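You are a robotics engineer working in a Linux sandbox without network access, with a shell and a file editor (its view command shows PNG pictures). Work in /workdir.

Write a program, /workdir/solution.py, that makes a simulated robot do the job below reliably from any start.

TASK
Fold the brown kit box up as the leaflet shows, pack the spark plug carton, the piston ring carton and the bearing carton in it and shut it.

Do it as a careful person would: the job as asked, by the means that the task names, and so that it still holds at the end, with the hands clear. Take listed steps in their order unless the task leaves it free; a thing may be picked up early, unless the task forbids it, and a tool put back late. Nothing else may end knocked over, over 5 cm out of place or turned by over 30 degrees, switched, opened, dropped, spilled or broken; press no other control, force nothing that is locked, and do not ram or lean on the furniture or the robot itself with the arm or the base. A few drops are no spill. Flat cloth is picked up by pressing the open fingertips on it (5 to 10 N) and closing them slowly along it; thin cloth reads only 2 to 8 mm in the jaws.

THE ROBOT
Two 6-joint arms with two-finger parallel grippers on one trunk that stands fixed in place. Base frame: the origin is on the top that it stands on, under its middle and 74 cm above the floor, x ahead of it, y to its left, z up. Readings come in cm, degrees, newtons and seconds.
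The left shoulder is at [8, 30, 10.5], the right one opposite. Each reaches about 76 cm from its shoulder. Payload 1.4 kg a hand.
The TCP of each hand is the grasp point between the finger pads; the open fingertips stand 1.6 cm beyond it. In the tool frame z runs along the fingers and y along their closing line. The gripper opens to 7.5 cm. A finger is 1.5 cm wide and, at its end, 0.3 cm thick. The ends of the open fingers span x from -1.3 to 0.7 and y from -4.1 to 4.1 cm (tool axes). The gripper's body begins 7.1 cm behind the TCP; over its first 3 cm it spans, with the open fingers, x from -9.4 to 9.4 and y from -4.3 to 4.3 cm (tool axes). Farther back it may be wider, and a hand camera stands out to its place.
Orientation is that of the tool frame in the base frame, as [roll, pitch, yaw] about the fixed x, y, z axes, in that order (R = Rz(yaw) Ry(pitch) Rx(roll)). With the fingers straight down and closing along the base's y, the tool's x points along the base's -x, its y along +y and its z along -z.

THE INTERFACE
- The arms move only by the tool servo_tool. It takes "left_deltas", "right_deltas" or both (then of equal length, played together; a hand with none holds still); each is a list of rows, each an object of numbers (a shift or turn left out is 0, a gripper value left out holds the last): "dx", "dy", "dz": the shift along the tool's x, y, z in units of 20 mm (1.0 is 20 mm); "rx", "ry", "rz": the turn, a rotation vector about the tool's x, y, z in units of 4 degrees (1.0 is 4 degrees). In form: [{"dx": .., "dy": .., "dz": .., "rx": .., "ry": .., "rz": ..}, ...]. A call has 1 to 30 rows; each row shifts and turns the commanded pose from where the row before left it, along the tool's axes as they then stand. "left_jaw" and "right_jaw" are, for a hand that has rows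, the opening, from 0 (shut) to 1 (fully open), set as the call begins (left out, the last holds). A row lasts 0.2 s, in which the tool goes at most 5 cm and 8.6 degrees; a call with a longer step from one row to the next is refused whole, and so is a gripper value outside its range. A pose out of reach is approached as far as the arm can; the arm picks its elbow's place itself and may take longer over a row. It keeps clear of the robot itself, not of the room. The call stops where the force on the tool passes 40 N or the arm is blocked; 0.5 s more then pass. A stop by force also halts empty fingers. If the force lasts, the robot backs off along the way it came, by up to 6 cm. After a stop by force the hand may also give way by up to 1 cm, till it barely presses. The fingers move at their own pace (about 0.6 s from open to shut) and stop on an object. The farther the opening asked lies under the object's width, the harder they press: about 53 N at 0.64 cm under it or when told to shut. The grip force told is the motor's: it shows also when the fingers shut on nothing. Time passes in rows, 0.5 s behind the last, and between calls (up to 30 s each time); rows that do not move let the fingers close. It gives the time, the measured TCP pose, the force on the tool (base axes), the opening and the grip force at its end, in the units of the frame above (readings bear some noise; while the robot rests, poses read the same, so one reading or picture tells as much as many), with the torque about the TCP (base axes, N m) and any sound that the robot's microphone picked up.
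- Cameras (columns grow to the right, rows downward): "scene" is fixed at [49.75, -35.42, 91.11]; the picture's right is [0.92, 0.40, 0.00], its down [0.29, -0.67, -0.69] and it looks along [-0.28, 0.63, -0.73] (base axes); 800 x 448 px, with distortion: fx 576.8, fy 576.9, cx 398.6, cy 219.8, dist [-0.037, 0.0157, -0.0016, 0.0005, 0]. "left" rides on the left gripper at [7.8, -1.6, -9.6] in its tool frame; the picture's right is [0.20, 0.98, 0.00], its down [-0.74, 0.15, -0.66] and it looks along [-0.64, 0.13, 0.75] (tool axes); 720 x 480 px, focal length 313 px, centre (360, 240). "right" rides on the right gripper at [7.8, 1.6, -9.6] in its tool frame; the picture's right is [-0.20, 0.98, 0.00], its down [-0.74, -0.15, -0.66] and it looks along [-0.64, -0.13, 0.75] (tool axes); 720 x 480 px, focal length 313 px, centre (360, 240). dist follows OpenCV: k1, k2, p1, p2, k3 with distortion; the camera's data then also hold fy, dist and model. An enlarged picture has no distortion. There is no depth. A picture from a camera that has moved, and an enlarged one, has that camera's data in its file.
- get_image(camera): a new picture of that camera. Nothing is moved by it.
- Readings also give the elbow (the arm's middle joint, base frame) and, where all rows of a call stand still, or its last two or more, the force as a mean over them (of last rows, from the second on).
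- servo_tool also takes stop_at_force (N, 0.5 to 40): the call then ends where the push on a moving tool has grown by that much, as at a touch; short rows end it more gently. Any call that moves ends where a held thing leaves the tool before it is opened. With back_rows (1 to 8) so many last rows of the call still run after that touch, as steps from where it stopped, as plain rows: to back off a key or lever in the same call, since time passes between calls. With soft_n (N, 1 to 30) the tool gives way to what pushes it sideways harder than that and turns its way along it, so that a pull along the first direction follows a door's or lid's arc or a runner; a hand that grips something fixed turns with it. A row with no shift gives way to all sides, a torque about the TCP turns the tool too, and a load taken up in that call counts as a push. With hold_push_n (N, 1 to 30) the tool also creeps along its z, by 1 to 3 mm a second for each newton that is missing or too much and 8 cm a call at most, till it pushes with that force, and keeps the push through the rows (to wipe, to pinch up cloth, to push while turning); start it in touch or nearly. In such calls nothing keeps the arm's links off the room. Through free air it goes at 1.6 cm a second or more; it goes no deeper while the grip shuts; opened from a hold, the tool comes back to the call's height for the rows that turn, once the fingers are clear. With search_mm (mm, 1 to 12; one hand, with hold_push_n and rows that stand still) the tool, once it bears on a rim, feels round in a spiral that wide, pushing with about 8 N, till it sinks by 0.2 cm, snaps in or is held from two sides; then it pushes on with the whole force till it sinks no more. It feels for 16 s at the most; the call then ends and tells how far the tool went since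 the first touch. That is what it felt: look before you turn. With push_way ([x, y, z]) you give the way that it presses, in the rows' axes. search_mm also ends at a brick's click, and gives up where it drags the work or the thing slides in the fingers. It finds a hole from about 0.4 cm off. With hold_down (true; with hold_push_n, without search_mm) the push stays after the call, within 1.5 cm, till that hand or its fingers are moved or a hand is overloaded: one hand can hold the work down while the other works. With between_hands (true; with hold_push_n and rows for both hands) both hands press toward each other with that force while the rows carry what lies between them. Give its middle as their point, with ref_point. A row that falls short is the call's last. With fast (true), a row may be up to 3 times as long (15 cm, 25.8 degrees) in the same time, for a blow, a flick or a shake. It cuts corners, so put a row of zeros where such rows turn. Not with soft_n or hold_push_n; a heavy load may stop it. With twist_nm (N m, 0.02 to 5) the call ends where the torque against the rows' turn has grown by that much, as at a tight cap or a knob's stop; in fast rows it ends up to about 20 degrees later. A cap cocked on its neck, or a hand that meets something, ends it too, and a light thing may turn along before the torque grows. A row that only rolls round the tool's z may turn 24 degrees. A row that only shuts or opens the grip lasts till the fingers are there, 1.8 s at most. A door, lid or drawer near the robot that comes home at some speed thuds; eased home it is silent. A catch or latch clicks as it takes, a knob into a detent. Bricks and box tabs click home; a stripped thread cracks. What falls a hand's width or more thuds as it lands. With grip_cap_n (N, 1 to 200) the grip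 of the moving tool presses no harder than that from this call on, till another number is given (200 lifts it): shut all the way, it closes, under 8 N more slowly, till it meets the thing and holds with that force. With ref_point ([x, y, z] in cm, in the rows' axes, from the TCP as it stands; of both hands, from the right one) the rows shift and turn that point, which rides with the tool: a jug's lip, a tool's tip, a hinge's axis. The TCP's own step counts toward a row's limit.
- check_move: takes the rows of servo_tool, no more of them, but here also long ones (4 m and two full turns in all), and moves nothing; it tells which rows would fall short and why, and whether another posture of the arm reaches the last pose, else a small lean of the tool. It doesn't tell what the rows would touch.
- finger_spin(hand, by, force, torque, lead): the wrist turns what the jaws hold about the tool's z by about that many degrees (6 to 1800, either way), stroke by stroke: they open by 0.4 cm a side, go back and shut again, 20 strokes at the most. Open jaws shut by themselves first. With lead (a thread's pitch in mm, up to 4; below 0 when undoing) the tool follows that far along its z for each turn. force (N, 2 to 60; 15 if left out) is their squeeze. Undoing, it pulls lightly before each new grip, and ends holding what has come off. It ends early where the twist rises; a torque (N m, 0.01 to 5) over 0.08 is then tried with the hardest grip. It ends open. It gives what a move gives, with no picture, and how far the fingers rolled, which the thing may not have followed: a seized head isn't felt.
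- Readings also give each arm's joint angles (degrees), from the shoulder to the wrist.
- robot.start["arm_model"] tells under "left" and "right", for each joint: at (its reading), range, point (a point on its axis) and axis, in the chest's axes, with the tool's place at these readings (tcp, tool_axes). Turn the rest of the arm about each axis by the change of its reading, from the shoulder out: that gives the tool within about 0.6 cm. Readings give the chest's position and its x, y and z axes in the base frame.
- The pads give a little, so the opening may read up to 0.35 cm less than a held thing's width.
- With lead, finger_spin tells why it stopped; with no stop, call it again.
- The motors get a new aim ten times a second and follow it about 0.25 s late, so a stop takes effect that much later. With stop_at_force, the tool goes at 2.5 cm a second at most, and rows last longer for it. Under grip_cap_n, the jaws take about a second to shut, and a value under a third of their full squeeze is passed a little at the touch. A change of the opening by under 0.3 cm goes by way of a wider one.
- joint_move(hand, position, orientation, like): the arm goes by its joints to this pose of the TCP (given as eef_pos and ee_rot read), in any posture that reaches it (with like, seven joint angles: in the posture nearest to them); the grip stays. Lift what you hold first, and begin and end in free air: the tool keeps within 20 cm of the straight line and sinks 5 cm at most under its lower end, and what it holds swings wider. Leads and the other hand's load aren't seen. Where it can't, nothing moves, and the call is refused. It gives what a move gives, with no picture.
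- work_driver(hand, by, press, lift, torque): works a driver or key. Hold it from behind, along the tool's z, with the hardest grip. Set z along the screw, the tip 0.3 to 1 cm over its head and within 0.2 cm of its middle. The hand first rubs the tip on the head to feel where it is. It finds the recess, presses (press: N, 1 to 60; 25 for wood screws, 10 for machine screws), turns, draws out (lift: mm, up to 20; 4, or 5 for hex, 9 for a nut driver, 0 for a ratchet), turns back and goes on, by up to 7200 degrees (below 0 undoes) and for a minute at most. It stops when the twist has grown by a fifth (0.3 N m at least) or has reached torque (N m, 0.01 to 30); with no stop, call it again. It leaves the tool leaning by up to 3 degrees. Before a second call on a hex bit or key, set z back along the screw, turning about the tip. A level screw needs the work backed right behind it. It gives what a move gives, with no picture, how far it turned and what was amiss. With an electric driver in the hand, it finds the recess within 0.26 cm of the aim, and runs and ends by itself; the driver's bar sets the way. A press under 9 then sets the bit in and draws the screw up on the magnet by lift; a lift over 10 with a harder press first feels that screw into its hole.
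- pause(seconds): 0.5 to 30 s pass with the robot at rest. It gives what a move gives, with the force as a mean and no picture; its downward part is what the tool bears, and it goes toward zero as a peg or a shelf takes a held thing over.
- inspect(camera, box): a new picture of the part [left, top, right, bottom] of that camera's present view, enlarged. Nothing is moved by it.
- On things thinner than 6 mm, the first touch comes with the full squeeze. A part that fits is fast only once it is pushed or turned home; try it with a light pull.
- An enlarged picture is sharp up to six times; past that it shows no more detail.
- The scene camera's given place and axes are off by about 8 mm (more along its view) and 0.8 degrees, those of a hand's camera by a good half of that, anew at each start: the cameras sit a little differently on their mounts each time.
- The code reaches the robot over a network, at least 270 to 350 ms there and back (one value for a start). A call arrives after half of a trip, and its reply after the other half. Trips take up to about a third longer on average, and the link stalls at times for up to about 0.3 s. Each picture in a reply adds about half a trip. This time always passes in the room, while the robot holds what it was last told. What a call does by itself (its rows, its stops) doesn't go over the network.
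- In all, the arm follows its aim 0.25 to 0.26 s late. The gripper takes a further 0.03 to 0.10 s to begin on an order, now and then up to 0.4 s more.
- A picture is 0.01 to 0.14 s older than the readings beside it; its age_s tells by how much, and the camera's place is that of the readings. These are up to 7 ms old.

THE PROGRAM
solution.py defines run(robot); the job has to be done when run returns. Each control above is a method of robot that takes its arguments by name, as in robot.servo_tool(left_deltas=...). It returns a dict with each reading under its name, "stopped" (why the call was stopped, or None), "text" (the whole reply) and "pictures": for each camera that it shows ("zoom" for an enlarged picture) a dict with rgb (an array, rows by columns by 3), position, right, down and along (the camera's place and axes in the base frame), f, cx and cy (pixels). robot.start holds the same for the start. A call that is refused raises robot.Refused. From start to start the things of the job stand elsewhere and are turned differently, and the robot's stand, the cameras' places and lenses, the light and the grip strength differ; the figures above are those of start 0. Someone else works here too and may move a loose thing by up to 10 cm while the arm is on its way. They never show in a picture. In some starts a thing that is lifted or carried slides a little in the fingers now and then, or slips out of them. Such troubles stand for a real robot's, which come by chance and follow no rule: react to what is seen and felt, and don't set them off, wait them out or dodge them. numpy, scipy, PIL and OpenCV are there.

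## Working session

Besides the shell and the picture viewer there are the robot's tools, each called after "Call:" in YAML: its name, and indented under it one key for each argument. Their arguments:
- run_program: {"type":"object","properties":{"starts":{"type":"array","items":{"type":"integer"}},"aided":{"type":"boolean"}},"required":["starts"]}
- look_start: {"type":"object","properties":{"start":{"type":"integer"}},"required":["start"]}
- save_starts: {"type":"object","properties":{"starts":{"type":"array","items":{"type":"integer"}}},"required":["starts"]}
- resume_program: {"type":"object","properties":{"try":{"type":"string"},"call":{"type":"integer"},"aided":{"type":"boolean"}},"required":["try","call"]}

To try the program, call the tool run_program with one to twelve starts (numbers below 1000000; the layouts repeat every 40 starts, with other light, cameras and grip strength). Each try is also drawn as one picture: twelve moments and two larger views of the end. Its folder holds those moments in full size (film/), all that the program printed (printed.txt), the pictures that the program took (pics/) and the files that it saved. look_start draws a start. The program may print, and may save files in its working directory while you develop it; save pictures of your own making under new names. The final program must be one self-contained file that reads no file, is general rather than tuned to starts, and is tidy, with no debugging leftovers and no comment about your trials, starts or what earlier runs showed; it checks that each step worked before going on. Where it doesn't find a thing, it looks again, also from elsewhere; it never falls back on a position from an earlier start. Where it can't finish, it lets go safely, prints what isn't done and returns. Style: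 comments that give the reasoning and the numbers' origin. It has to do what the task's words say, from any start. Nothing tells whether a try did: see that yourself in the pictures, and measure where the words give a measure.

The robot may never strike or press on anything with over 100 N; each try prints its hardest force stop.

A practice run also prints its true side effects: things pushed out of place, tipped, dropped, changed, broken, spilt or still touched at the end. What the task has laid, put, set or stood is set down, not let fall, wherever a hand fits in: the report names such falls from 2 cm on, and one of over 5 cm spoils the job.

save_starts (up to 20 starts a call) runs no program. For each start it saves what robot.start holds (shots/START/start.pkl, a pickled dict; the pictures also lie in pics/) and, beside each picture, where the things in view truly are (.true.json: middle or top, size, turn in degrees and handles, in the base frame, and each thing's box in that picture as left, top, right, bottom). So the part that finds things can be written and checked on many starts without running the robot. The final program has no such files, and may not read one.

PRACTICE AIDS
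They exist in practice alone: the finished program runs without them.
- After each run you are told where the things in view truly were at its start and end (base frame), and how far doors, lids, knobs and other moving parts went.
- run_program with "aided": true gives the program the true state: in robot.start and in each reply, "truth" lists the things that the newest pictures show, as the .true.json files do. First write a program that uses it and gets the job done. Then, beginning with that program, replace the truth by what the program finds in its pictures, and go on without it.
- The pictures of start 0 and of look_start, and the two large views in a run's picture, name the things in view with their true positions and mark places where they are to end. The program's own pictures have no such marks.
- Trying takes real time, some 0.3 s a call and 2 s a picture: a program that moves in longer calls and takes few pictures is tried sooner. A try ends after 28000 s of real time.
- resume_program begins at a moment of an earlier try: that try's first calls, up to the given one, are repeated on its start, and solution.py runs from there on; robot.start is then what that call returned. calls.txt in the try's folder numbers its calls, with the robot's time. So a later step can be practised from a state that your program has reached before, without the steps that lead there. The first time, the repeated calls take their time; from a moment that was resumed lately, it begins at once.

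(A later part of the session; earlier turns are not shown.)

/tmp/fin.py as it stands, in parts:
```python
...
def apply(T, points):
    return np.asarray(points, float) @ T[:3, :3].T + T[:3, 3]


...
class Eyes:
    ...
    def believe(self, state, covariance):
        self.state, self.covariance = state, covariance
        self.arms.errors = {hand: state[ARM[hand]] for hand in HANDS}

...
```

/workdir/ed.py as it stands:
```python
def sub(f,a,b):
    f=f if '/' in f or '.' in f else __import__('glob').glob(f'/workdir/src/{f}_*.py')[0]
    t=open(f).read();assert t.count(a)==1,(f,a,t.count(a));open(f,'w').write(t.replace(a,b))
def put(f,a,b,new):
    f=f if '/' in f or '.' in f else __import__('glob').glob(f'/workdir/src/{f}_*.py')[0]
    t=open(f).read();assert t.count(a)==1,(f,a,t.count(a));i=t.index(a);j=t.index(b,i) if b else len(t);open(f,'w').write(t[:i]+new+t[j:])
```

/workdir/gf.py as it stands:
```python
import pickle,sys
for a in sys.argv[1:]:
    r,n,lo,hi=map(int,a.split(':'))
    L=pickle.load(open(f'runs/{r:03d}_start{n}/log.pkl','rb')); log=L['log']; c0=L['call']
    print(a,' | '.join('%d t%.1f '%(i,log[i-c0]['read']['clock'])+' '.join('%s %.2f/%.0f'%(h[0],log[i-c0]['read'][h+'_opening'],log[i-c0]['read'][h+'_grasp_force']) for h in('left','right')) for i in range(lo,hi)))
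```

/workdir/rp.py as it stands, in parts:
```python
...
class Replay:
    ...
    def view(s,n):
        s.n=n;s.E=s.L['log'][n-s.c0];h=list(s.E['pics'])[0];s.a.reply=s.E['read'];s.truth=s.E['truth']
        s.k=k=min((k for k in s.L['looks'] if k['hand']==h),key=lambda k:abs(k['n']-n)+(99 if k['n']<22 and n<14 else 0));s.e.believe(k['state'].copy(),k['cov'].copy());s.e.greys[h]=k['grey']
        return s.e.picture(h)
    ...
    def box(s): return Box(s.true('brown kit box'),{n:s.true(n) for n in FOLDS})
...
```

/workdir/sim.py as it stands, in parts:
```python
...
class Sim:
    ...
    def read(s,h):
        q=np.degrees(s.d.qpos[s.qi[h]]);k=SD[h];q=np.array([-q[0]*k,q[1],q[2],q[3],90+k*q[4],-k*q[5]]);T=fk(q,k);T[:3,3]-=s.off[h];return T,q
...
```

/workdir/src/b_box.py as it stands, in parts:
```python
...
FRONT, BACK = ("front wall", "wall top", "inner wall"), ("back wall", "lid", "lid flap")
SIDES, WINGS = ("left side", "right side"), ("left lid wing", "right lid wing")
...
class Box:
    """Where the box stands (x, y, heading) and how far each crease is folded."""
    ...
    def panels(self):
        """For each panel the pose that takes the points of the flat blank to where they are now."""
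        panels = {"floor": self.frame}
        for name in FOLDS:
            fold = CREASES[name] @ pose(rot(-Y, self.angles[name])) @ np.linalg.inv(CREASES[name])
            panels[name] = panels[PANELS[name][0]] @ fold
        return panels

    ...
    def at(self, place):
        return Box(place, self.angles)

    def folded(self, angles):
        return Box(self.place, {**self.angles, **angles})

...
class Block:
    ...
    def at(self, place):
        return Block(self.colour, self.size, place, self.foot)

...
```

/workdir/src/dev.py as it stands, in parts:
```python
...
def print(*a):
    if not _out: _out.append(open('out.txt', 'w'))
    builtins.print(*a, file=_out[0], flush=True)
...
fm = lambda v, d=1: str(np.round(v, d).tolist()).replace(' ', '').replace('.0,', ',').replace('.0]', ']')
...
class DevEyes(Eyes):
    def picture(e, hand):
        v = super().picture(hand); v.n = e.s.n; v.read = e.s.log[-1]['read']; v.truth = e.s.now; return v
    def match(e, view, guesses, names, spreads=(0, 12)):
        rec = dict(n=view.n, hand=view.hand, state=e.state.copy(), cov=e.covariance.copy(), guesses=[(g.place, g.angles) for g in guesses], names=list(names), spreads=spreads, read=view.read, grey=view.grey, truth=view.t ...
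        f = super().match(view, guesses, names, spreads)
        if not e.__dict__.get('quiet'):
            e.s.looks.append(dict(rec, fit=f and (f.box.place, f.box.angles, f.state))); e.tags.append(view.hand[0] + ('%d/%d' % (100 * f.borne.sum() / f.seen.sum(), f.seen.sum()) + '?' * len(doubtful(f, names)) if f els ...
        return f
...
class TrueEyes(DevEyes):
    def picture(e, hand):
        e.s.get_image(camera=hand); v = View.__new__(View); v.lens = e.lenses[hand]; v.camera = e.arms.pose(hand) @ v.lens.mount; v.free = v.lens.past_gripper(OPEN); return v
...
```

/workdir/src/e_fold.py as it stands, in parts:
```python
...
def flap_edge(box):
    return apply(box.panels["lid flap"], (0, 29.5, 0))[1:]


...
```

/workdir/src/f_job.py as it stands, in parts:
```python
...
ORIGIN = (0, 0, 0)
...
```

```bash
cd /workdir; cut -c1-220 runs/057_start35/out.txt
```

```text
cap only 0.86 38.9 None
cap only 0.86 38.4 None
cap+jaw 0.86 38.0 None
hard 0.86 38.8 None
cap 0.86 38.2 None
hard 0.86 38.4 None
cap+jaw 0.86 37.9 None
hard 0.86 39.0 None
cap 0.86 38.5 None
hard 0.86 38.3 None
cap+jaw 0.86 38.8 None
open 2.98 0.9 None
  ! 468 ["stopped in row 2 (left hand): the force on the tool changed by as much as was asked; the commanded pose now lies on the row's line, as far along as the tool got"]
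stopped in row 2 (left hand): the force on the tool changed by as much as was asked; the commanded pose now lies on the row's line, as far along as the tool got
477 look l87/326??? l87/323?? r84/369?? [29.9,-2.1,-355.5] d[-0.2,-0.1,-0] fw=50(51) wt=44(54) iw=77(64)
== 3 roll the front wall over and lock it call 477 clock 1238
477 > roll_front  right -1 10 room 3.7
501 look r76/569?? r87/370?? r76/253?? [30.1,-1.7,-355] d[-0.1,0.2,-0.6] fw=89(90) wt=89(79) iw=90(100)
501 > roll_front  right -1 10 room 4.7
  ! 509 ['heard: click, click']
521 look r84/486?? r89/371?? r88/376?? [30.2,-1.8,-354.9] d[-0.1,0,-0.4] fw=89(90) wt=92(81) iw=92(98)
== 4 fold the lid's wings and flap call 521 clock 1362
521 > pinch_up lf left 1 0 0 room 2.9
533 look l95/188 [30.3,-1.5,-354.5] d[-0.1,-0.1,-0] lf=2(1)
533 > pinch_up lf left 1 0 -3 room 2.9
545 look l95/192 [30.4,-1.5,-354.2] d[-0.1,-0.1,0.2] lf=19(19)
545 > pinch_up rlw left 1 0 0 room 2.6
557 look l96/203 [30.4,-1.3,-354.9] d[-0,-0.1,-0.5] rlw=15(16)
557 > pinch_up rlw left 1 10 0 room 3.9
569 look l96/196 [30,-1.3,-352.5] d[0.1,-0.1,-0.1] rlw=30(30)
569 move box to [28,-8,28]
577 to [28,-8,-332]
579 look r82/427 [28.8,-8.3,-332.3] d[0.2,-0.1,0.2]
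579 > crease_over rlw left 1 -20 0 room 3.7
594 look l90/383 [29,-8.4,-332] d[-0.1,-0.3,-0.5] rlw=62(65)
594 > crease_over rlw left 1 -12 -0.5 room 1.6
606 look l90/382 [28.6,-8.3,-332.1] d[0.1,-0.1,0.4] rlw=93(94)
606 move box to [32,-4,28]
615 to [32,-4,-332]
617 look r93/493 [32.8,-3.5,-332] d[-0,-0.4,-0.6]
617 > pinch_up llw left -1 0 0 room 2.9
630 look l95/388 [32.6,-3.2,-333.2] d[-0.2,-0.1,0.3] llw=22(23)
630 move box to [30,-10,-12]
639 to [30,-10,-372]
641 look r80/447 [30,-9.7,-371.4] d[-0.2,0.1,0]
641 > crease_over llw left -1 12 0 room 2.5
657 look l89/388 [31.1,-9.9,-370.3] d[-0,-0.1,0.1] llw=62(63)
657 move box to [24,-10,-20]
666 to [24,-10,-380]
668 look r81/392 [24.4,-10.4,-379.3] d[-0,-0.2,0.2]
668 > crease_over llw right 1 -27 0 room 3.7
680 look r74/429 [24.6,-10.3,-379.3] d[-0.1,-0.2,-0.8] llw=84(92)
680 > crease_over llw right 1 -27 0 room 3.9
692 look r79/402 [24.9,-10.6,-379.7] d[-0.2,-0.2,-0.3] llw=95(93)
692 > pinch_up lf left 1 0 3 room 3.1
705 look l91/278 [25,-10.6,-379.3] d[0,-0,0.1] lf=32(32)
705 > crease_over lf left 1 0 0 room 4.3
720 look l92/427 [25,-10.5,-378.9] d[-0.3,-0.2,-0.4] lf=65(66)
722 look l86/401 [25.2,-10.4,-378.8] d[-0.1,-0.2,-0.3] llw=93(93)
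724 look l91/359 [25.2,-10.2,-378.7] d[-0.1,0.1,-0.3]
724 > crease_back  left 1 -35 -1 25 room 3.2
742 look l92/542 [25.2,-10.4,-379.3] d[-0.1,-0.2,0.1] lid=1(-2) lf=64(66)
== 5 pack the spark plug carton call 742 clock 1895
744 spot yellow [20.1,-29.9,-93] d[-0.2,-0,-0.6] z 1.5 0
745 look l91/542 [25.2,-10.3,-379.4] d[-0.2,-0.2,0.1]
749 spot yellow [20.2,-29.6,-93] d[-0.1,0.3,-0.6] z 1.5 0
769 spot yellow [26.2,-6.9,159.1] d[-0.1,-0.2,-1.4] z 1.4 0
== 6 pack the piston ring carton call 769 clock 1950
771 spot blue [27.8,-30.6,87] d[-0.3,-0.3,-0.6] z 1.3 0
773 look r81/538 [25.2,-10.3,-379.1] d[-0.1,-0.2,0.3]
778 spot blue [28,-30.4,87] d[-0.1,-0.1,-0.6] z 1.3 0
796 spot blue [21.7,-10.2,69.4] d[0.1,0.2,-1.2] z 1.2 0
== 7 pack the bearing carton call 796 clock 1997
798 spot green [36.4,-30.8,-93] d[-0.1,-0.1,-0.6] z 1.4 0
800 look l87/540 [25.2,-10.3,-379.3] d[-0.2,-0.2,0.1]
805 spot green [36.4,-30.9,-93] d[-0.1,-0.3,-0.6] z 1.4 0
824 spot green [28.3,-12.2,70.7] d[0,0.2,-0.9] z 1.3 0
== 8 shut the lid call 824 clock 2045
825 look l85/540 [25.3,-10.4,-379.4] d[-0.1,-0.2,0] lf=65(66)
825 move box to [28,-8,-12]
834 to [28,-8,-372]
836 look r81/487 [28.7,-8.1,-372.8] d[-0,-0.1,-0.4] rlw=88(93)
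836 > shut_lid  left 1 -35 0 room 2.2
847 glance r65/256 [28.2,-9.3,-13.1] d[-0.4,-0.9,-0.7] wt=84(91) iw=95(88) bw=94(90) lid=43(66) lf=63(66) rlw=88(93) WRONG
857 look l88/500? l93/397? l89/468 [28.5,-8.4,-13] d[-0.1,0.1,-0.5] wt=84(91) iw=95(88) bw=50(49) lid=35(36) lf=68(66) rlw=88(93)
857 > shut_lid  left 1 -35 20 room 2.2
868 glance r62/243 [28.3,-9.6,-13.2] d[-0.4,-0.8,-0.8] wt=84(91) iw=95(88) bw=95(90) lid=44(67) lf=69(66) rlw=88(93) WRONG
878 look l86/473? l92/365? l91/471 [28.5,-9,-12.9] d[-0.2,-0,-0.4] wt=84(91) bw=51(50) lid=37(38) lf=68(66)
879 look l92/468 [28.4,-9,-13.1] d[-0.2,-0,-0.7] wt=84(91) llw=94(93)
884 look l92/469? l99/145? l88/292 [28.5,-9,-13.1] d[-0.2,-0.1,-0.7] wt=84(91) rlw=93(93)
884 > shut_lid  left 1 -20 0 room 2.0
895 glance r64/225 [28.4,-9.3,-12.7] d[-0.1,0.1,-0.3] wt=84(91) iw=95(88) bw=50(90) lid=38(68) lf=65(65) WRONG
898 look l88/454 [28.6,-9.5,-12.9] d[0.1,0.1,-0.5] wt=84(91) bw=45(47) lid=39(37) lf=130(65) WRONG
899 look l85/523 [28.6,-9.5,-12.8] d[0.1,0.1,-0.4] wt=84(91) lf=129(65) llw=97(93) WRONG
901 look l79/554 [28.3,-9.7,-12.9] d[-0.2,-0.1,-0.5] wt=84(91) lf=128(65) rlw=93(93) WRONG
901 > shut_lid  left 1 -20 20 room 2.0
912 glance r69/156 [28.3,-9.7,-12.7] d[-0.2,-0.1,-0.3] wt=84(91) iw=95(89) bw=48(90) lid=36(69) lf=128(71) WRONG
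921 look l85/426? l85/394? l93/464 [28.1,-10.7,-12.8] d[-0.1,0.1,-0.4] wt=84(91) iw=95(89) bw=49(47) lid=36(38) lf=69(66)
922 look l92/467 [28,-10.7,-13.2] d[-0.3,0,-0.7] wt=84(91) llw=94(93)
927 look l93/466? l99/131? l90/317 [28,-10.8,-13.2] d[-0.2,-0,-0.7] wt=84(91) rlw=93(93)
927 move box to [30,-8,-12]
936 to [30,-8,-12]
939 look r81/489 [30.1,-8.4,-13.1] d[-0.1,-0.4,-0.7] wt=84(91) iw=95(89) llw=99(92) rlw=101(93)
939 > shut_lid  left 1 -35 -20 room 2.2
941 GLANCE fails
Backing off: the box is no longer where it was
944 look r82/560 [30,-8,-13] d[-0.3,-0.1,-0.6] wt=84(91) iw=95(89) lid=46(36) lf=61(67) rlw=99(93)
946 look l92/491 [30.1,-8,-12.9] d[-0.2,-0.1,-0.5] wt=84(91) iw=95(89) llw=92(92)
948 look l88/444 [30.1,-8,-12.5] d[-0.2,-0,-0.1] wt=84(91) iw=95(89) rlw=93(93)
948 > shut_lid  left 1 -20 -20 room 1.9
958 glance r67/238 [30,-8.1,-12.3] d[-0.2,-0,0.1] wt=84(90) iw=95(89) bw=91(90) lid=56(68) lf=70(67)
972 look l88/447? l91/386 [30.4,-9,-15.5] d[-0,0.1,-0.1] wt=84(90) iw=95(89) bw=52(50) lid=50(51) lf=34(34)
TROUBLE the lid does not stay shut
END clock 2534 iw=89 fw=90 wt=90 bw=50 lbe=90 rfe=90 lfe=90 rbe=89 ls=91 rs=89 lid=51 llw=92 lf=34 rlw=93
```

```bash
cd /workdir; grep -h "glance" runs/056_start*/out.txt | cut -c1-200; python3 gf.py 57:35:487:493 57:35:506:512; cat rp.py; ls runs/057_start35/pics | tail -30 | tr '\n' ' '
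```

```text
763 glance l80/295 [27.7,8,-164.7] d[-0.2,0.1,0.7] wt=84(91) iw=95(88) bw=90(90) lid=60(59) lf=64(64)
663 glance l76/296 [27.5,8.3,-164.6] d[-0,-0.2,0.3] bw=90(90) lid=60(59) lf=63(64)
736 glance r77/305 [26.7,-6.3,-373.5] d[-0.2,-0.1,0] bw=91(90) lid=60(60) lf=55(63)
757 glance l76/265 [27.6,8,-163.8] d[-0.2,-0.1,-0.3] wt=84(91) iw=95(88) bw=91(90) lid=60(60) lf=64(64)
720 glance l88/281 [27.4,8.1,195.5] d[-0.1,-0.3,0.1] wt=84(94) iw=95(85) bw=89(90) lid=57(55) lf=61(64)
706 glance l68/245 [27.3,8.6,194.3] d[-0.1,-0.2,0.7] wt=84(90) iw=95(89) bw=91(90) lid=60(59) lf=63(64)
57:35:487:493 487 t1262.0 l 0.34/0 r 3.43/4 | 488 t1264.4 l 0.34/0 r 3.43/4 | 489 t1267.0 l 0.34/0 r 0.84/60 | 490 t1270.6 l 0.34/0 r 0.91/10 | 491 t1272.4 l 0.34/0 r 0.91/11 | 492 t1274.0 l 0.34/0 r 3.02/0
57:35:506:512 506 t1321.1 l 0.34/0 r 3.43/0 | 507 t1322.1 l 0.34/0 r 3.43/0 | 508 t1323.9 l 0.34/0 r 3.43/0 | 509 t1326.3 l 0.34/0 r 0.84/60 | 510 t1330.1 l 0.34/0 r 0.91/11 | 511 t1331.9 l 0.34/0 r 0.91/11
from cl import *
globals().update({k:v for k,v in lib().items() if not k.startswith('__') and k!='print'})
class Replay:
    def __init__(s,r,st):
        s.d,L=load(r,st);s.L=L;s.c0=L['call'];fs=sorted(f for f in glob.glob(s.d+'/pics/*.png') if 'scene' not in f and '/000_' not in f)
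        fs.sort(key=lambda f:int(f.split('/')[-1].split('_')[0]))
        s.ns=[n+s.c0 for n,e in enumerate(L['log']) if n and e['pics'] and 'scene' not in e['pics']];s.file=dict(zip(s.ns,fs[-len(s.ns):]))
        s.start=dict(L['log'][0]['read'],pictures={h:dict(rgb=np.zeros((480,720,3)),f=313,cx=360,cy=240,position=(0,0,0),right=X,down=Y,along=Z) for h in HANDS})
        s.a=Arms(s);s.e=Eyes(s.a);s.e.first_pictures={h:[0]*7 for h in HANDS}
        for h in HANDS: vars(s.e.lenses[h]).update(L['lenses'][h])
    def get_image(s,camera): return dict(pictures={camera:dict(s.E['pics'][camera],rgb=cv2.imread(s.file[s.n])[...,::-1])})
    def view(s,n):
        s.n=n;s.E=s.L['log'][n-s.c0];h=list(s.E['pics'])[0];s.a.reply=s.E['read'];s.truth=s.E['truth']
        s.k=k=min((k for k in s.L['looks'] if k['hand']==h),key=lambda k:abs(k['n']-n)+(99 if k['n']<22 and n<14 else 0));s.e.believe(k['state'].copy(),k['cov'].copy());s.e.greys[h]=k['grey']
        return s.e.picture(h)
    def true(s,name):
        for e in s.L['log'][s.n-s.c0::-1]+s.L['log']:
            if name in e['truth']: t=e['truth'][name];return t['now'] if name in FOLDS else place_of(s.k['G']@planar(*t['centre'][:2],t['yaw']))
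    def box(s): return Box(s.true('brown kit box'),{n:s.true(n) for n in FOLDS})
def draw(v,b,tag=''):
    im=np.ascontiguousarray(v.rgb[...,::-1].astype('u1'))
    if b:
        *_,px,n=v.edges_of(b)
        if len(px):
            off,c=v.nearest_edges(px,n,3)
            for p,k in zip(px,c*(abs(off)<2.1)): cv2.circle(im,p.round().astype(int).tolist(),2,(0,200,0) if k>.5 else (0,0,255),-1)
    cv2.putText(im,tag,(5,470),0,1,(0,255,255),2);return im
def show(ims,cols=3,sc=.6):
    ims=ims+[ims[0]*0]*(-len(ims)%cols);cv2.imwrite('/workdir/v/a.png',cv2.resize(np.vstack([np.hstack(ims[i:i+cols]) for i in range(0,len(ims),cols)]),None,fx=sc,fy=sc,interpolation=cv2.INTER_AREA))
if __name__=='__main__':
    ims=[]
    for a in sys.argv[1:]:
        r,st,*ns=a.split(':');R=Replay(r,st)
        for n in ns: n=min(m for m in R.ns if m>=int(n));ims.append(draw(R.view(n),None,f'{st}:{n}'))
    show(ims,min(3,len(ims)))
953_right.json 953_right.png 962_right.json 962_right.png 965_left.json 965_left.png 966_left.json 966_left.png 968_left.json 968_left.png 970_right.json 970_right.png 979_right.json 979_right.png 983_left.json 983_left.png 986_left.json 986_left.png 989_left.json 989_left.png 990_left.json 990_left.png 991_left.json 991_left.png 993_left.json 993_left.png 995_left.json 995_left.png 998_right.json 998_right.png 
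```

```bash
cd /workdir; cat src/d_sight.py
```

```text
# ---------------------------------------------------------------- pictures

# Corners of a finger and of the gripper's body in the tool frame, to blank them out of the hand's own pictures.
FINGER = vec(*[(x, y, TIP - back) for x, thick, back in (
    (0.7, 0.4, 0), (-0.7, 0.4, 0), (0.8, 2, 5.6), (-5.9, 1, 5.6), (0.8, 2, 8.7), (-8, 2, 8.7)) for y in (0, thick)])
PALM = vec(*choices((-9.4, 1), (-4.5, 4.5), (-6.8, -11)))
LOAD = vec(*choices((-4, 4), (-0.5, 0.5), (-0.3, 2)))  # a carton in the jaws; y is in shares of their opening


def drawn(pieces, shape):
    mask = np.zeros(shape, np.uint8)
    for corners in pieces:
        cv2.fillConvexPoly(mask, cv2.convexHull((16 * corners).astype(np.int32)), 1, shift=4)
    return mask


def sampled(image, pixels):
    return cv2.remap(image, pixels.astype(np.float32), None, cv2.INTER_LINEAR)


def ramp(values, middle, width):
    return np.clip((values - middle) / width, -1, 1)


def bench_colour(rgb):
    """Nearly all that is not bench is warmer than it, so the bench lies low in the order of warmth."""
    colours = rgb[::4, ::4].reshape(-1, 3) + 3.0
    colours = colours[(colours.max(1) < 235) & (colours.max(1) > 60)]
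    colours /= colours.mean(1, keepdims=True)
    order = np.argsort(colours[:, 0] - colours[:, 2])
    return np.median(colours[order[len(order) // 7:len(order) // 3]], 0)


def camera_pose(picture):
    axes = Rotation.from_matrix(np.c_[picture["right"], picture["down"], picture["along"]]).as_matrix()
    return pose(axes, picture["position"])


class Lens:
    """A hand's camera as it is said to sit on the tool."""

    def __init__(self, picture, tool):
        self.mount = np.linalg.inv(tool) @ camera_pose(picture)
        self.focal, self.centre = picture["f"], vec(picture["cx"], picture["cy"]) - 0.5
        self.shape = picture["rgb"].shape[:2]

    def rays(self):
        """The unit rays through every fourth pixel."""
        pixels = np.moveaxis(np.indices(self.shape)[::-1, 2::4, 2::4], 0, 2)
        rays = np.insert(pixels - self.centre, 2, self.focal, 2)
        return rays / np.linalg.norm(rays, axis=2, keepdims=True)

    def pixels(self, points):
        return points[..., :2] / np.maximum(points[..., 2:], 0.5) * self.focal + self.centre

    def past_gripper(self, opening, shut=False):
        finger = FINGER + opening / 2 * Y
        parts = [PALM, finger, finger * (1, -1, 1)] + [LOAD * (1, opening, 1)] * (shut and opening > 1)
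        parts = [self.pixels(apply(np.linalg.inv(self.mount), part)) for part in parts]
        return cv2.erode(1 - drawn(parts, self.shape), np.ones((27, 27)))


class View:
    """One picture. Free is where the robot does not show in it."""

    def __init__(self, picture, lens, grey, arms, hand):
        self.rgb = cv2.GaussianBlur(picture["rgb"].astype(np.float32), (0, 0), 0.8)
        self.lens, self.grey, self.hand = lens, grey, hand
        self.reading = joints(camera_pose(picture) @ np.linalg.inv(lens.mount), hand)
        self.camera, self.colours = arms.pose(hand) @ lens.mount, {}
        self.free = lens.past_gripper(arms.opening(hand), arms.shut[hand])
        for arm, balls in ((hand, BALL_LINK < 4), (OTHER[hand], BALL_LINK > 0)):
            centres = apply(np.linalg.inv(self.camera), ball_centres(arms.posture(arm), arm)[0, balls])
            tangents = np.sqrt(np.maximum((centres ** 2).sum(1) - (BALL_RADIUS[balls] + 0.5) ** 2, 1))
            self.free &= cv2.resize(np.uint8((lens.rays() @ centres.T < tangents).all(2)), lens.shape[::-1])
        self.free = cv2.erode(self.free, np.ones((9, 9)), borderValue=0)

    def pixels(self, points):
        return self.lens.pixels((points - self.camera[:3, 3]) @ self.camera[:3, :3])

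    def shows(self, colour):
        """For each pixel, from -1 (not this colour) to 1; 0 where it cannot tell. With the bench taken as grey,
        card has a warmth of 0.12 or more in any light until it is overexposed."""
        if colour not in self.colours:
            balanced = (self.rgb + 3) / self.grey
            red, green, blue = np.moveaxis(balanced / balanced.sum(2, keepdims=True), 2, 0)
            glare = ramp(self.rgb[..., 0], max(np.percentile(self.rgb[..., 0], 97), 235) - 8, 6)
            signs = {"brown": np.maximum(ramp(red - blue, 0.06, 0.03), np.minimum(glare, 0.4)),
                     "yellow": ramp(np.minimum(red, 2 * green - red) - blue, 0.085, 0.04),
                     "blue": ramp(np.minimum(blue - red, 2 * (blue - green)), 0.05, 0.03),
                     "green": ramp(green - np.maximum(red, blue), 0.035, 0.02)}
            if colour == "black":  # the tray is darker than the bench round it and, unlike a shadow, less green
                plain = np.float32(self.free * (np.max(list(signs.values()), 0) < 0))
                tone = np.log(self.rgb.sum(2) + 10) + 70 * cv2.blur(green, (7, 7))
                around = cv2.blur(tone * plain, (301, 301)) / (cv2.blur(plain, (301, 301)) + 1e-6)
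                sign = np.where(plain, ramp(around - tone, 0.25, 0.2), -0.3 * signs["brown"])
            else:
                sign = signs[colour]
            if colour != "brown":  # closes up the cartons' print
                sign = cv2.morphologyEx(sign, cv2.MORPH_CLOSE, np.ones((9, 9)))
            self.colours[colour] = np.float32(sign * self.free)
        return self.colours[colour]

    def edges_of(self, box):
        """The edge samples in sight, each on the face that is turned to the camera: their panels,
        their places on the blank, their pixels and the way out of the panel in the picture."""
        to_panels = np.linalg.inv(vec(*box.panels.values()))
        eyes = to_panels[:, :3] @ self.camera[:, 3] - CARD / 2 * Z
        inner = eyes[EDGE_PANEL, 2] > 0
        points = EDGE_POINT - 0.12 * (inner & (EDGE_CREASE > 0))[:, None] * EDGE_OUTWARD
        points[:, 2] = CARD * inner
        places = box.edge_points(EDGE_PANEL, points)
        pixels = self.pixels(places)
        seen = (sampled(self.free, pixels[None])[0] > 0) & (vec(90, *box.angles.values())[EDGE_CREASE] > 45)
        for number, (to_panel, eye, panel) in enumerate(zip(to_panels, eyes, PANELS.values())):
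            local = apply(to_panel, places[seen]) - CARD / 2 * Z
            share = local[:, 2] / (local[:, 2] - eye[2])
            crossing = (local + share[:, None] * (eye - local))[:, :2]
            seen[seen] = (EDGE_PANEL[seen] == number) | (abs(share - 0.5) > 0.5) | ~within(panel[3], crossing, 0.1)
        panel, points, pixels, outward = EDGE_PANEL[seen], points[seen], pixels[seen], EDGE_OUTWARD[seen] / 100
        along, out = (self.pixels(box.edge_points(panel, points + way)) - pixels
                      for way in (outward[:, (1, 0, 2, 3)] * (-1, 1, 0, 0), outward))
        normals = along[:, ::-1] * (1, -1) / np.linalg.norm(along, axis=1)[:, None]
        return panel, points, pixels, normals * np.sign((normals * out).sum(1))[:, None]

    def nearest_edges(self, pixels, normals, reach):
        """How far along each normal the clearest edge near by lies, and how clear it is, from 0 to 1.
        Cut edges and slits are dark, so a step to the darker counts more."""
        steps = np.arange(-reach - 2, reach + 2.1, 0.5)
        profiles = sampled(self.rgb, np.clip(pixels[:, None] + normals[:, None] * steps[:, None],
                                             0, np.flip(self.free.shape) - 1))
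        slopes = (profiles[:, 4:] - profiles[:, :-4]) / (profiles[..., 0].mean(1)[:, None, None] + 50)
        strength = np.linalg.norm(slopes, axis=2) * np.where(slopes[..., 0] < 0, 1, 0.5)
        peaks = (strength * (strength == ndimage.maximum_filter1d(strength, 5)))[:, 2:-2]
        best = np.argmax(peaks ** 0.5 * np.exp(-0.7 * (steps[4:-4] / reach) ** 2), 1)
        return steps[4:-4][best], ramp(peaks[np.arange(len(best)), best], 0.06, 0.03) / 2 + 0.5

    def likeness(self, box):
        """Square centimetres of card that the box would explain, and edge samples borne out, less those that are not."""
        covered = drawn(map(self.pixels, box.pieces()), self.free.shape)
        scale = np.linalg.norm((self.camera - box.frame)[:3, 3]) / self.lens.focal
        area = cv2.mean(self.shows("brown"), covered)[0] * cv2.countNonZero(covered) * scale ** 2
        *_, pixels, normals = self.edges_of(box)
        if not len(pixels):
            return area
        offsets, clear = self.nearest_edges(pixels, normals, 3)
        return area + np.sum(clear / (1 + (offsets / 3) ** 2) - 0.4)


def locate(views, thing, spread, turns, cell):
    """Where, within spread of its place, the thing covers most of its colour and has least of it round about,
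    and how well, up to 1; then the next best places. The pictures are laid flat on the bench for that."""
    reach = int(np.linalg.norm(np.vstack(thing.pieces()) - thing.frame[:3, 3], axis=1).max() * 1.2 / cell) + 8
    count = int(spread / cell)
    steps = cell * np.arange(-count - reach, count + reach + 1)
    middle = vec(*thing.place[:2], thing.level)
    cells = middle + np.stack([*np.meshgrid(steps, steps), np.zeros((len(steps),) * 2)], 2)
    scores = np.zeros((len(turns), 2 * count + 1, 2 * count + 1), np.float32)
    for view in views:
        flat = sampled(view.shows(thing.colour), view.pixels(cells))
        # In a wide search the line of sight is not known yet; then the thing is taken as seen from above.
        eye = view.camera[:3, 3] - middle if spread < 20 else 1000 * Z
        for score, turn in zip(scores, turns):
            rays = [piece - middle - eye for piece in thing.at(thing.place + turn * Z).pieces()]
            shape = drawn([(eye + ray * eye[2] / np.maximum(-ray[:, 2:], 1))[:, :2] / cell + reach for ray in rays],
                          (2 * reach + 1,) * 2)
            rim = cv2.dilate(shape, np.ones((5, 5))) - shape
            pattern = np.float32(shape - rim * min(1.0, 0.8 * shape.sum() / rim.sum()))
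            score += cv2.matchTemplate(flat, pattern / abs(pattern).sum(), cv2.TM_CCORR)
    while True:
        turn, y, x = np.unravel_index(np.argmax(scores), scores.shape)
        yield thing.at(thing.place + ((x - count) * cell, (y - count) * cell, turns[turn])), scores.max()
        scores[abs(wrap(turns - turns[turn], thing.period)) < 50, max(y - 15, 0):y + 16, max(x - 15, 0):x + 16] = -9


def search(views, thing):
    """The likeliest places of a thing on the whole bench."""
    size = np.ptp(np.vstack(thing.pieces()), axis=0).max()
    places = locate(views, thing.at((26, 0, 0)), 66, np.arange(-180, 180, 10), 0.5 + size / 70)
    return [found for found, _ in itertools.islice(places, 60) if 3 < found.place[0] < FAR_LIMIT + 3][:10] or [thing]


def spot(views, block, spread, least=0.42):
    """The tray or a carton, if the pictures show it that well within spread of where it was.
    Pictures that agree need not each be as clear as a single one."""
    turn = min(10 * spread, 90)
    found, _ = next(locate(views, block, spread, np.arange(-turn, turn + 1, 10), 0.4))
    found, score = next(locate(views, found, 1.5, np.arange(-12, 13, 1.5), 0.15))
    return found if score > least * np.sqrt(len(views)) else None


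def best_angles(view, box, names):
    """Tries each of these creases through its range, with a little favour for the angle that was expected."""
    expected = box.angles
    for name in names + names[:-1]:
        low = -45 if "ear" in name else -3
        box = max((box.folded({name: angle}) for angle in (box.angles[name], *range(low, 126, 3))),
                  key=lambda each: view.likeness(each) - min(abs(each.angles[name] - expected[name]) / 8, 4))
    return box


# ---------------------------------------------------------------- keeping track

# What is estimated. For each arm the errors of its joints' zeros, of its root and of its camera's seat;
# the box's place and folds; and the play of the joints in the newest picture.
ARM = {"left": slice(0, 18), "right": slice(18, 36)}
PLACE, ANGLES, PLAY = slice(36, 39), slice(39, 53), slice(53, 59)
ARM_ERRORS = (1, 1, 1, 2.2, 2.2, 3) + (0.5,) * 3 + (0.6,) * 3 + (0.4,) * 3 + (0.3,) * 3
ANYWHERE = (10, 10, 30)
Fit = namedtuple("Fit", "state covariance box seen borne surprise")


def view_postures():
    """A spread of postures for looking; the wrist's pitch is drawn in place of its joint."""
    q = np.random.default_rng(0).uniform((-45, -20, 30, -15, 40, -100), (85, 70, 135, 55, 140, 100), (30000, 6))
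    q[:, 3] = 180 - q[:, 1:4].sum(1)
    q = np.vstack([some[own_room(some, "left") > 2.5] for some in np.split(q, 60)])
    return q, link_frames(q, "left")[:, 6, 2] @ vec(0, 0, TIP, 1)


class Eyes:
    """Finds things with the hands' cameras. Every picture of the box also tells of the arms' errors, which a
    Kalman filter gathers, so the hands get more exact as the work goes on."""

    def __init__(self, arms):
        self.arms = arms
        self.state, self.covariance = np.zeros(PLAY.stop), np.diag(vec(*2 * ARM_ERRORS, *23 * (1,)) ** 2)
        self.state[[10, 28]] = -0.6  # both roots are pitched alike by the arms' weight
        self.postures, self.heights = view_postures()
        pictures = arms.robot.start["pictures"]
        self.lenses = {hand: Lens(pictures[hand], arms.sent[hand]) for hand in HANDS}
        self.first_pictures = {hand: [pictures[hand]["rgb"]] for hand in HANDS}
        self.greys, self.locked = {}, {}  # the bench's colour in each camera; the angles that can no longer change

    def aim_view(self, view, state):
        errors = state[ARM[view.hand]]
        view.camera = true_pose(view.reading + state[PLAY], errors, view.hand) @ view.lens.mount @ misplaced(errors[12:])

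    def picture(self, hand):
        picture = self.arms.robot.get_image(camera=hand)["pictures"][hand]
        pictures = self.first_pictures[hand]
        if len(pictures) < 7 and self.arms.opening(hand) > OPEN - 0.1:
            pictures.append(picture["rgb"])
            self.greys[hand] = np.median([bench_colour(rgb) for rgb in pictures], 0)
            if len(pictures) == 7:
                self.seat_camera(hand)
        view = View(picture, self.lenses[hand], self.greys[hand], self.arms, hand)
        self.state[PLAY] = 0
        self.aim_view(view, self.state)
        return view

    def seat_camera(self, hand):
        """Learns how the camera sits from the fingertips: their outline is what all pictures have in common."""
        slopes = [ndimage.gaussian_gradient_magnitude(np.log(rgb.mean(2) + 10), 0.8) for rgb in self.first_pictures[hand]]
        labels = ndimage.label(np.median(slopes, 0) > 0.035, np.ones((3, 3)))[0]
        outline = np.argwhere((labels > 0) & (np.bincount(labels.ravel())[labels] > 200))[:, ::-1]
        lens = self.lenses[hand]

        def tips(state):
            return lens.pixels(apply(np.linalg.inv(lens.mount @ misplaced(state[ARM[hand]][12:])),
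                                     [(0.6, y, TIP) for y in (-3.85, 3.85)]))

        found = []
        for tip in tips(self.state):
            near = outline[abs(outline - tip).max(1) < 35]
            found.append(near[near[:, 1] < near[0, 1] + 3].mean(0) if len(near) else tip + 99)
        miss = (found - tips(self.state)).ravel()
        slope = np.array([(tips(self.state + nudge) - tips(self.state)).ravel() / 0.01 for nudge in 0.01 * np.eye(PLAY.stop)]).T
        weight = np.linalg.inv(slope @ self.covariance @ slope.T + 4 * np.eye(4))
        if miss @ weight @ miss < 25:
            gain = self.covariance @ slope.T @ weight
            self.believe(self.state + gain @ miss, self.covariance - gain @ slope @ self.covariance)

    def believe(self, state, covariance):
        self.state, self.covariance = state, covariance
        self.arms.errors = {hand: state[ARM[hand]] for hand in HANDS}

    def forget(self, part, spread):
        """Takes a part of the state as known to within spread, whatever was seen before."""
        index = np.arange(PLAY.stop)[part]
        self.covariance[index] = self.covariance[:, index] = 0
        self.covariance[index, index] = np.square(spread)

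    def best_view(self, hand, points, weights, motions, used):
        """The worth and the posture of the best view of weighted points: from above, near at hand, past the other
        arm, across the ways in which they may have moved, and unlike the postures used."""
        arms, lens, other = self.arms, self.lenses[hand], OTHER[hand]
        q = self.postures[self.heights > arms.safe_height + 1][:500000 // len(points)]
        if arms.height(hand) > arms.safe_height:
            q = np.vstack([q, arms.posture(hand)])
        cameras = link_frames(q, hand)[:, 6] * (1, SIDE[hand], 1, 1) @ lens.mount
        rays = points - cameras[:, None, :, 3]
        lengths = np.linalg.norm(rays, axis=2)
        pixels = np.clip(lens.pixels(rays @ cameras[:, :, :3]), 0, np.flip(lens.shape) - 1).astype(int)
        free = cv2.erode(lens.past_gripper(arms.opening(hand)), np.ones((21, 21)), borderValue=0)
        seen = (free[pixels[..., 1], pixels[..., 0]] * np.clip(-3 * rays[..., 2] / lengths - 0.9, 0, 1)
                * np.minimum(1, 2 - 2 * ((rays * motions).sum(2) / lengths) ** 2)
                * np.minimum(1, 32 / lengths) * weights / np.sum(weights))
        cost = abs(q - arms.posture(hand)).max(1) / 700
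        if used:
            cost -= 0.4 * np.minimum(np.linalg.norm((q[:, None] - used) * (1, 1, 1, 1, 1, 0.6), axis=2).min(1) / 90, 1)
        best = np.argsort(cost - seen.sum(1))[:300]
        balls = ball_centres(arms.posture(other), other) - cameras[best, None, :, 3]
        along = np.clip(rays[best] @ balls.transpose(0, 2, 1) / lengths[best, :, None] ** 2, 0, 1)
        hidden = (np.linalg.norm(along[..., None] * rays[best, :, None] - balls[:, None], axis=3) < BALL_RADIUS + 1).any(2)
        worth = (seen[best] * ~hidden).sum(1) - cost[best] - 9 * (arms_gap({hand: q[best], other: arms.posture(other)}) < 5)
        return worth.max(), q[best[np.argmax(worth)]], hand

    def view_of(self, points, weights=None, hands=HANDS, used=None, motions=0):
        """Brings a camera to where it sees the points. A hand that is still low over the work either
        takes the picture or gets out of it."""
        arms, used = self.arms, {} if used is None else used
        weights = np.ones(len(points)) if weights is None else weights
        low = [hand for hand in HANDS if arms.height(hand) < arms.safe_height + 0.6]

        def best(hands):
            return max((self.best_view(hand, points, weights, motions, used.get(hand)) for hand in hands),
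                       key=lambda view: view[0] + 0.1 * (view[2] in low))

        _, q, hand = best(hands)
        try:
            if OTHER[hand] in low or arms.route(hand, tool_pose(q, hand))[1] < 1:
                arms.park(OTHER[hand])
                q = best([hand])[1]
            if abs(q - arms.posture(hand)).max() > 0.1:
                arms.travel(hand, tool_pose(q, hand))
        except Trouble:
            arms.back_off()
        used.setdefault(hand, []).append(q)
        return self.picture(hand)

    def survey(self):
        """Pictures of all that the arms can reach of the bench."""
        points, views = vec(*choices(range(13, 41, 5), range(-62, 64, 5), [0])), []
        weights = np.ones(len(points))
        for hand in 3 * HANDS:
            views.append(self.view_of(points, weights * (1 + (points[:, 1] * SIDE[hand] > 0)), [hand]))
            weights[sampled(views[-1].free, views[-1].pixels(points)[None])[0] > 0] /= 8
        return views

    def fit(self, view, state, box, mean, reaches, skipped=()):
        """Draws the box's edges to those of the picture, searching less widely each round (Gauss-Newton)."""
        state, prior = state.copy(), np.linalg.inv(self.covariance)
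        state[PLACE], state[ANGLES] = box.place, list(box.angles.values())
        mean = mean.copy()
        mean[ANGLES] = state[ANGLES]
        varied = np.r_[ARM[view.hand], PLACE.start:PLAY.stop]

        def box_for(state):
            self.aim_view(view, state)
            return Box(state[PLACE], dict(zip(FOLDS, state[ANGLES])))

        for reach in reaches:
            panel, points, pixels, normals = view.edges_of(box_for(state))
            if len(panel) < 40:
                return None
            offsets, clear = view.nearest_edges(pixels, normals, reach)
            slopes = np.zeros((len(panel), len(state)))
            for index in varied:
                nudged = box_for(state + 0.01 * (np.arange(len(state)) == index))
                slopes[:, index] = ((view.pixels(nudged.edge_points(panel, points)) - pixels) * normals).sum(1) / 0.01
            # Neighbouring samples err alike, so each counts as if it were 2.5 pixels off.
            weights = clear / (1 + (3 * offsets / reach) ** 2) / max(2.5, reach / 2) ** 2
            weights[swung_by(skipped)[panel]] = 0
            covariance = np.linalg.inv(prior + slopes.T * weights @ slopes)
            state += covariance @ (slopes.T @ (weights * offsets) + prior @ (mean - state))
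        seen, borne = (np.bincount(panel, each, len(PANELS)) for each in (None, clear * (abs(offsets) < 2.1)))
        miss = (state - mean) * (np.arange(len(state)) < PLACE.stop)
        return Fit(state, covariance, box_for(state), seen, borne, miss @ prior @ miss)

    def fit_guess(self, view, guess, names, spread):
        """Fits first what is known of the box, then the named creases."""
        self.forget(ANGLES, [0.3 if name in self.locked else 10 if name in names else 0.3 + min(abs(angle) / 15, 2)
                             for name, angle in guess.angles.items()])
        self.aim_view(view, self.state)
        mean = self.state.copy()
        mean[PLACE] = guess.place
        box = next(locate([view], guess, spread, np.arange(-36, 37, 3), 0.5))[0] if spread else guess
        fit = self.fit(view, mean, box, mean, (20, 14, 9, 6, 4), names)
        return fit and self.fit(view, fit.state, best_angles(view, fit.box, names), mean, (6, 4, 3, 3))

    def match(self, view, guesses, names, spreads=(0, 12)):
        """The best fit that starts from one of the guesses, or from the card near it, if the picture bears it out.
        Names are the creases that may have changed a lot."""
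        self.forget(PLAY, 0.25)
        fits, sure = [], False
        for spread in spreads:
            for rank, guess in enumerate(guesses):
                fit = self.fit_guess(view, guess.folded(self.locked), names, spread)
                # Edges of card against card show less well than those against the bench.
                least = 0.62 if max(guess.angles.values()) > 45 else 0.78
                if fit and fit.borne.sum() > least * fit.seen.sum() and fit.surprise < 40:
                    fits.append((view.likeness(fit.box) - 4 * bool(rank), fit))
                    sure |= fit.borne.sum() > (least + 0.13) * fit.seen.sum() and not doubtful(fit, names)
            if sure:
                break
        return max(fits, key=first)[1] if fits else None

    def search_box(self, box, views):
        """Wood can pass for card, and the blank for itself turned round, so the edges decide."""
        self.forget(PLACE, ANYWHERE)
        fits = [self.match(view, [guess], [], [0]) for guess in search(views, box) for view in views]
        fits = [(fit.borne.sum() - 0.7 * fit.seen.sum(), fit.box) for fit in fits if fit]
        return max(fits, key=first)[1] if fits else search(views, box)[0]

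    def find_box(self, guesses, names=(), count=1):
        """Looks, from count sides or more, till the box's place and the named creases are sure."""
        used, names, good = {}, list(names), 0
        self.forget(PLACE, ANYWHERE)
        for attempt in range(count + 6):
            if attempt == 4 and not good:
                guesses = [self.search_box(guesses[0], self.survey()), *guesses]
                names = names or [name for name in FOLDS if guesses[0].angles[name] > 8]
            box, panel = guesses[0], EDGE_PANEL[EDGE_CREASE == 0][::5]
            wanted = swung_by(names)[panel]
            view = self.view_of(box.edge_points()[EDGE_CREASE == 0][::5], wanted + 0.7 * wanted.mean() + 0.01,
                                [HANDS[attempt % 2]] if count > 1 else HANDS, used,
                                vec(*(box.panels[name][:3, 2] * (name in names) for name in PANELS))[panel])
            if fit := self.match(view, guesses, names):
                self.believe(fit.state, fit.covariance)
                names, good = doubtful(fit, names), good + 1
                guesses = [fit.box.folded({name: guess.angles[name] for name in names}) for guess in guesses[:1 + bool(names)]]
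                if good >= count + 2 * bool(names):
                    return fit.box
        if good:
            return guesses[0]
        raise Trouble("the box is not to be seen")

    def glance(self, hand, *guesses):
        """The box as this hand sees it from where it is, or None if it is like none of the guesses."""
        self.forget(PLACE, (0.7, 0.7, 2))
        view = self.picture(hand)
        if len(view.edges_of(guesses[0])[0]) < 60:
            return guesses[0]
        fit = self.match(view, guesses, [], [0])
        return fit and fit.box

    def find_block(self, block):
        """Looks where the tray or a carton was last, from up to three sides, then all over the bench."""
        guesses = [block]
        for guess in guesses:
            around, used, views = Block(block.colour, block.size + (7, 7, 0), guess.place), {}, []
            for attempt in range(3):
                views.append(self.view_of(around.pieces(4)[0], used=used))
                if found := spot(views, guess, 14):
                    return found
            if guess is block:
                guesses += search(self.survey(), block.at(block.place))[:3]
        raise Trouble(f"the {block.colour} {'carton' if block.foot else 'tray'} is not to be seen")

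    def find_all(self):
        """The blank, the tray and the cartons. The blank comes first, since it shows how to read the other pictures."""
        views = self.survey()
        box = self.find_box([self.search_box(Box((0, 0, 0)), views)], count=6)
        for view in views:
            self.aim_view(view, self.state)
        cartons = {name: self.find_block(search(views, carton)[0]) for name, carton in CARTONS.items()}
        middle = np.median([carton.place for carton in cartons.values()], 0)
        tray, _ = next(locate(views, TRAY.at(middle), 12, np.arange(-90, 90, 10), 0.5))
        return box, self.find_block(tray), cartons


def doubtful(fit, names):
    """The creases whose angle the picture does not settle."""
    spreads = np.sqrt(np.diag(fit.covariance)[ANGLES])
    return [name for name, spread, seen, borne in zip(FOLDS, spreads, fit.seen[1:], fit.borne[1:])
            if name in names and (spread > 3 or borne < max(8, 0.55 * seen))]
```

```bash
cd /workdir; cat vt.py | head -40; grep -c glance runs/05[3-7]*/out.txt | grep -v ":0"; python3 rp.py 57:35:847:895:958 56:24:736 56:6:706 56:31:720
```

```text
"""vt.py RUN:START:lo:hi ... : match again; errors before and now"""
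from rp import *
import multiprocessing as mp
LOCK={**dict(zip(FRONT,(89.5,84,95))),**dict.fromkeys((*SIDES,'left front ear','right front ear'),90.3)}
def one(a):
    r,st,lo,hi=a.split(':');R=Replay(r,st);E=[];o=[]
    for k in R.L['looks']:
        if not int(lo)<=k['n']<=int(hi): continue
        v=R.view(k['n']);R.e.believe(k['state'].copy(),k['cov'].copy());t=R.box();R.e.locked=LOCK if t.angles['inner wall']>80 and 'inner wall' not in k['names'] else {}
        R.a.shut[v.hand]=R.a.reply[v.hand+'_grasp_force']>10;v=R.e.picture(v.hand)
        f=R.e.match(v,[Box(*g) for g in k['guesses']],k['names'],k['spreads'])
        if f and k['fit']:
            E.append([place_of(np.linalg.inv(t.frame)@planar(*p)) for p in (k['fit'][0],f.box.place)])
            o+=['%d %s %.0f>%.0f(%.0f)'%(k['n'],short(n),k['fit'][1][n],f.box.angles[n],t.angles[n]) for n in k['names'] if abs(k['fit'][1][n]-f.box.angles[n])>3]
        elif bool(f)!=bool(k['fit']): o.append(f"{k['n']} {'found' if f else 'LOST'}")
    E=np.array(E);return f'{a} {len(E)} mean {fm(E.mean(0),2)} rms {fm(np.sqrt((E**2).mean(0)),2)} '+'; '.join(o)
with mp.Pool(2) as p:
    for o in p.imap(one,sys.argv[1:]): print(o)
runs/053_start0/out.txt:1
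runs/053_start14/out.txt:2
runs/053_start2/out.txt:1
runs/053_start24/out.txt:1
runs/053_start35/out.txt:4
runs/053_start7/out.txt:2
runs/055_start0/out.txt:1
runs/055_start19/out.txt:5
runs/055_start24/out.txt:3
runs/055_start7/out.txt:1
runs/055_start9/out.txt:4
runs/056_start11/out.txt:1
runs/056_start19/out.txt:1
runs/056_start24/out.txt:1
runs/056_start28/out.txt:1
runs/056_start31/out.txt:1
runs/056_start6/out.txt:1
runs/057_start35/out.txt:5
```

View /workdir/v/a.png

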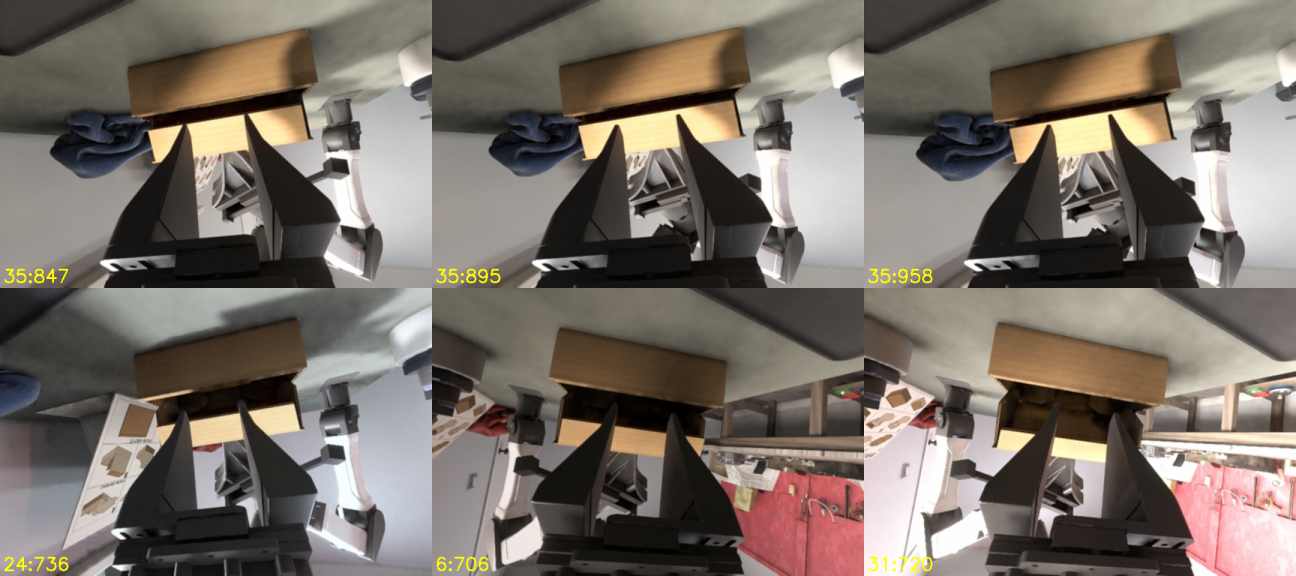

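```bash
cd /workdir; python3 - <<'E'
from ed import *
sub('d','range(low, 126, 3)','range(low, 112, 3)')
E
cat > vt5.py <<'E'
from rp import *
import multiprocessing as mp,re
LOCK={**dict(zip(FRONT,(89.5,84,95))),**dict.fromkeys((*SIDES,'left front ear','right front ear'),90.3)}
def one(d):
    r,st=re.findall(r'\d+',d);R=Replay(str(int(r)),st);o=[]
    for k in R.L['looks']:
        if list(k['spreads'])!=[0] or len(k['guesses'])<2: continue
        s=f"{r}:{st}:{k['n']} "
        for mode in (0,1,2):
            v=R.view(k['n']);R.e.believe(k['state'].copy(),k['cov'].copy());t=R.box();R.e.locked=LOCK;v=R.e.picture(v.hand)
            G=[Box(*g) for g in k['guesses']]
            if mode==0: s+='true %.0f %.0f %.0f'%tuple(t.angles[n] for n in BACK)
            if mode==2: G=G[:1]+[G[0].folded({'lid':a}) for a in (66,50,74)]+G[1:]
            f=R.e.match(v,G,['lid'] if mode==1 else [],[0])
            s+=' | '+('%.0f %.0f %.0f'%tuple(f.box.angles[n] for n in BACK)+' %d%% e%s'%(100*f.borne.sum()/f.seen.sum(),fm(apply(np.linalg.inv(t.frame),apply(f.box.panels['lid flap'],(0,29.5,0)))[1:]-flap_edge(t.at(ORIGIN)))) if f else 'NONE')
        o.append(s)
    return '\n'.join(o)
with mp.Pool(2) as p:
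    for o in p.imap(one,[f[:-8] for f in sorted(glob.glob(sys.argv[1]+'/out.txt')) if 'glance' in open(f).read()]): print(o)
E
python3 vt5.py 'runs/05[3-7]*'
```

```text
056:11:763 true 90 59 64 | 90 60 64 80% e[-0.1,-0.1] | 90 61 64 81% e[-0.1,-0.1] | 90 60 64 80% e[-0.1,-0.1]
056:19:663 true 90 59 64 | 90 60 63 76% e[0.1,-0.1] | 90 60 63 77% e[0.2,-0.1] | 90 60 63 76% e[0.1,-0.1]
056:24:736 true 90 60 63 | 91 60 55 77% e[-0.5,0.5] | 90 61 55 76% e[-0.5,0.5] | 91 60 55 77% e[-0.5,0.5]
056:28:757 true 90 60 64 | 91 60 64 76% e[-0.1,-0.1] | 90 61 64 75% e[-0.1,-0] | 91 60 64 76% e[-0.1,-0.1]
056:31:720 true 90 55 64 | 89 57 61 88% e[0.2,-0.1] | 90 56 62 88% e[0.1,-0.1] | 89 57 61 88% e[0.2,-0.1]
056:6:706 true 90 59 64 | 91 60 63 68% e[0.1,-0] | 90 60 63 68% e[0.1,-0] | 91 60 63 68% e[0.1,-0]
057:35:847 true 90 66 66 | 94 43 63 65% e[0.2,5.1] | 90 66 63 75% e[-0.1,0.2] | 91 66 64 78% e[-0.1,-0]
057:35:868 true 90 67 66 | 95 44 69 62% e[0.3,4.6] | 91 65 68 72% e[0.1,0] | 92 66 67 78% e[0.1,-0]
057:35:895 true 90 68 65 | 50 38 65 64% e[15.3,11.9] | 91 67 65 79% e[0,-0] | 91 67 66 77% e[0,-0]
057:35:912 true 90 69 71 | 48 36 128 69% e[16,8] | 90 68 128 73% e[4.1,-0.8] | 91 67 129 75% e[4,-0.8]
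057:35:958 true 90 68 67 | 91 56 70 67% e[0.7,3.1] | 91 68 70 89% e[-0,-0.1] | 92 67 70 89% e[-0,-0.1]
```

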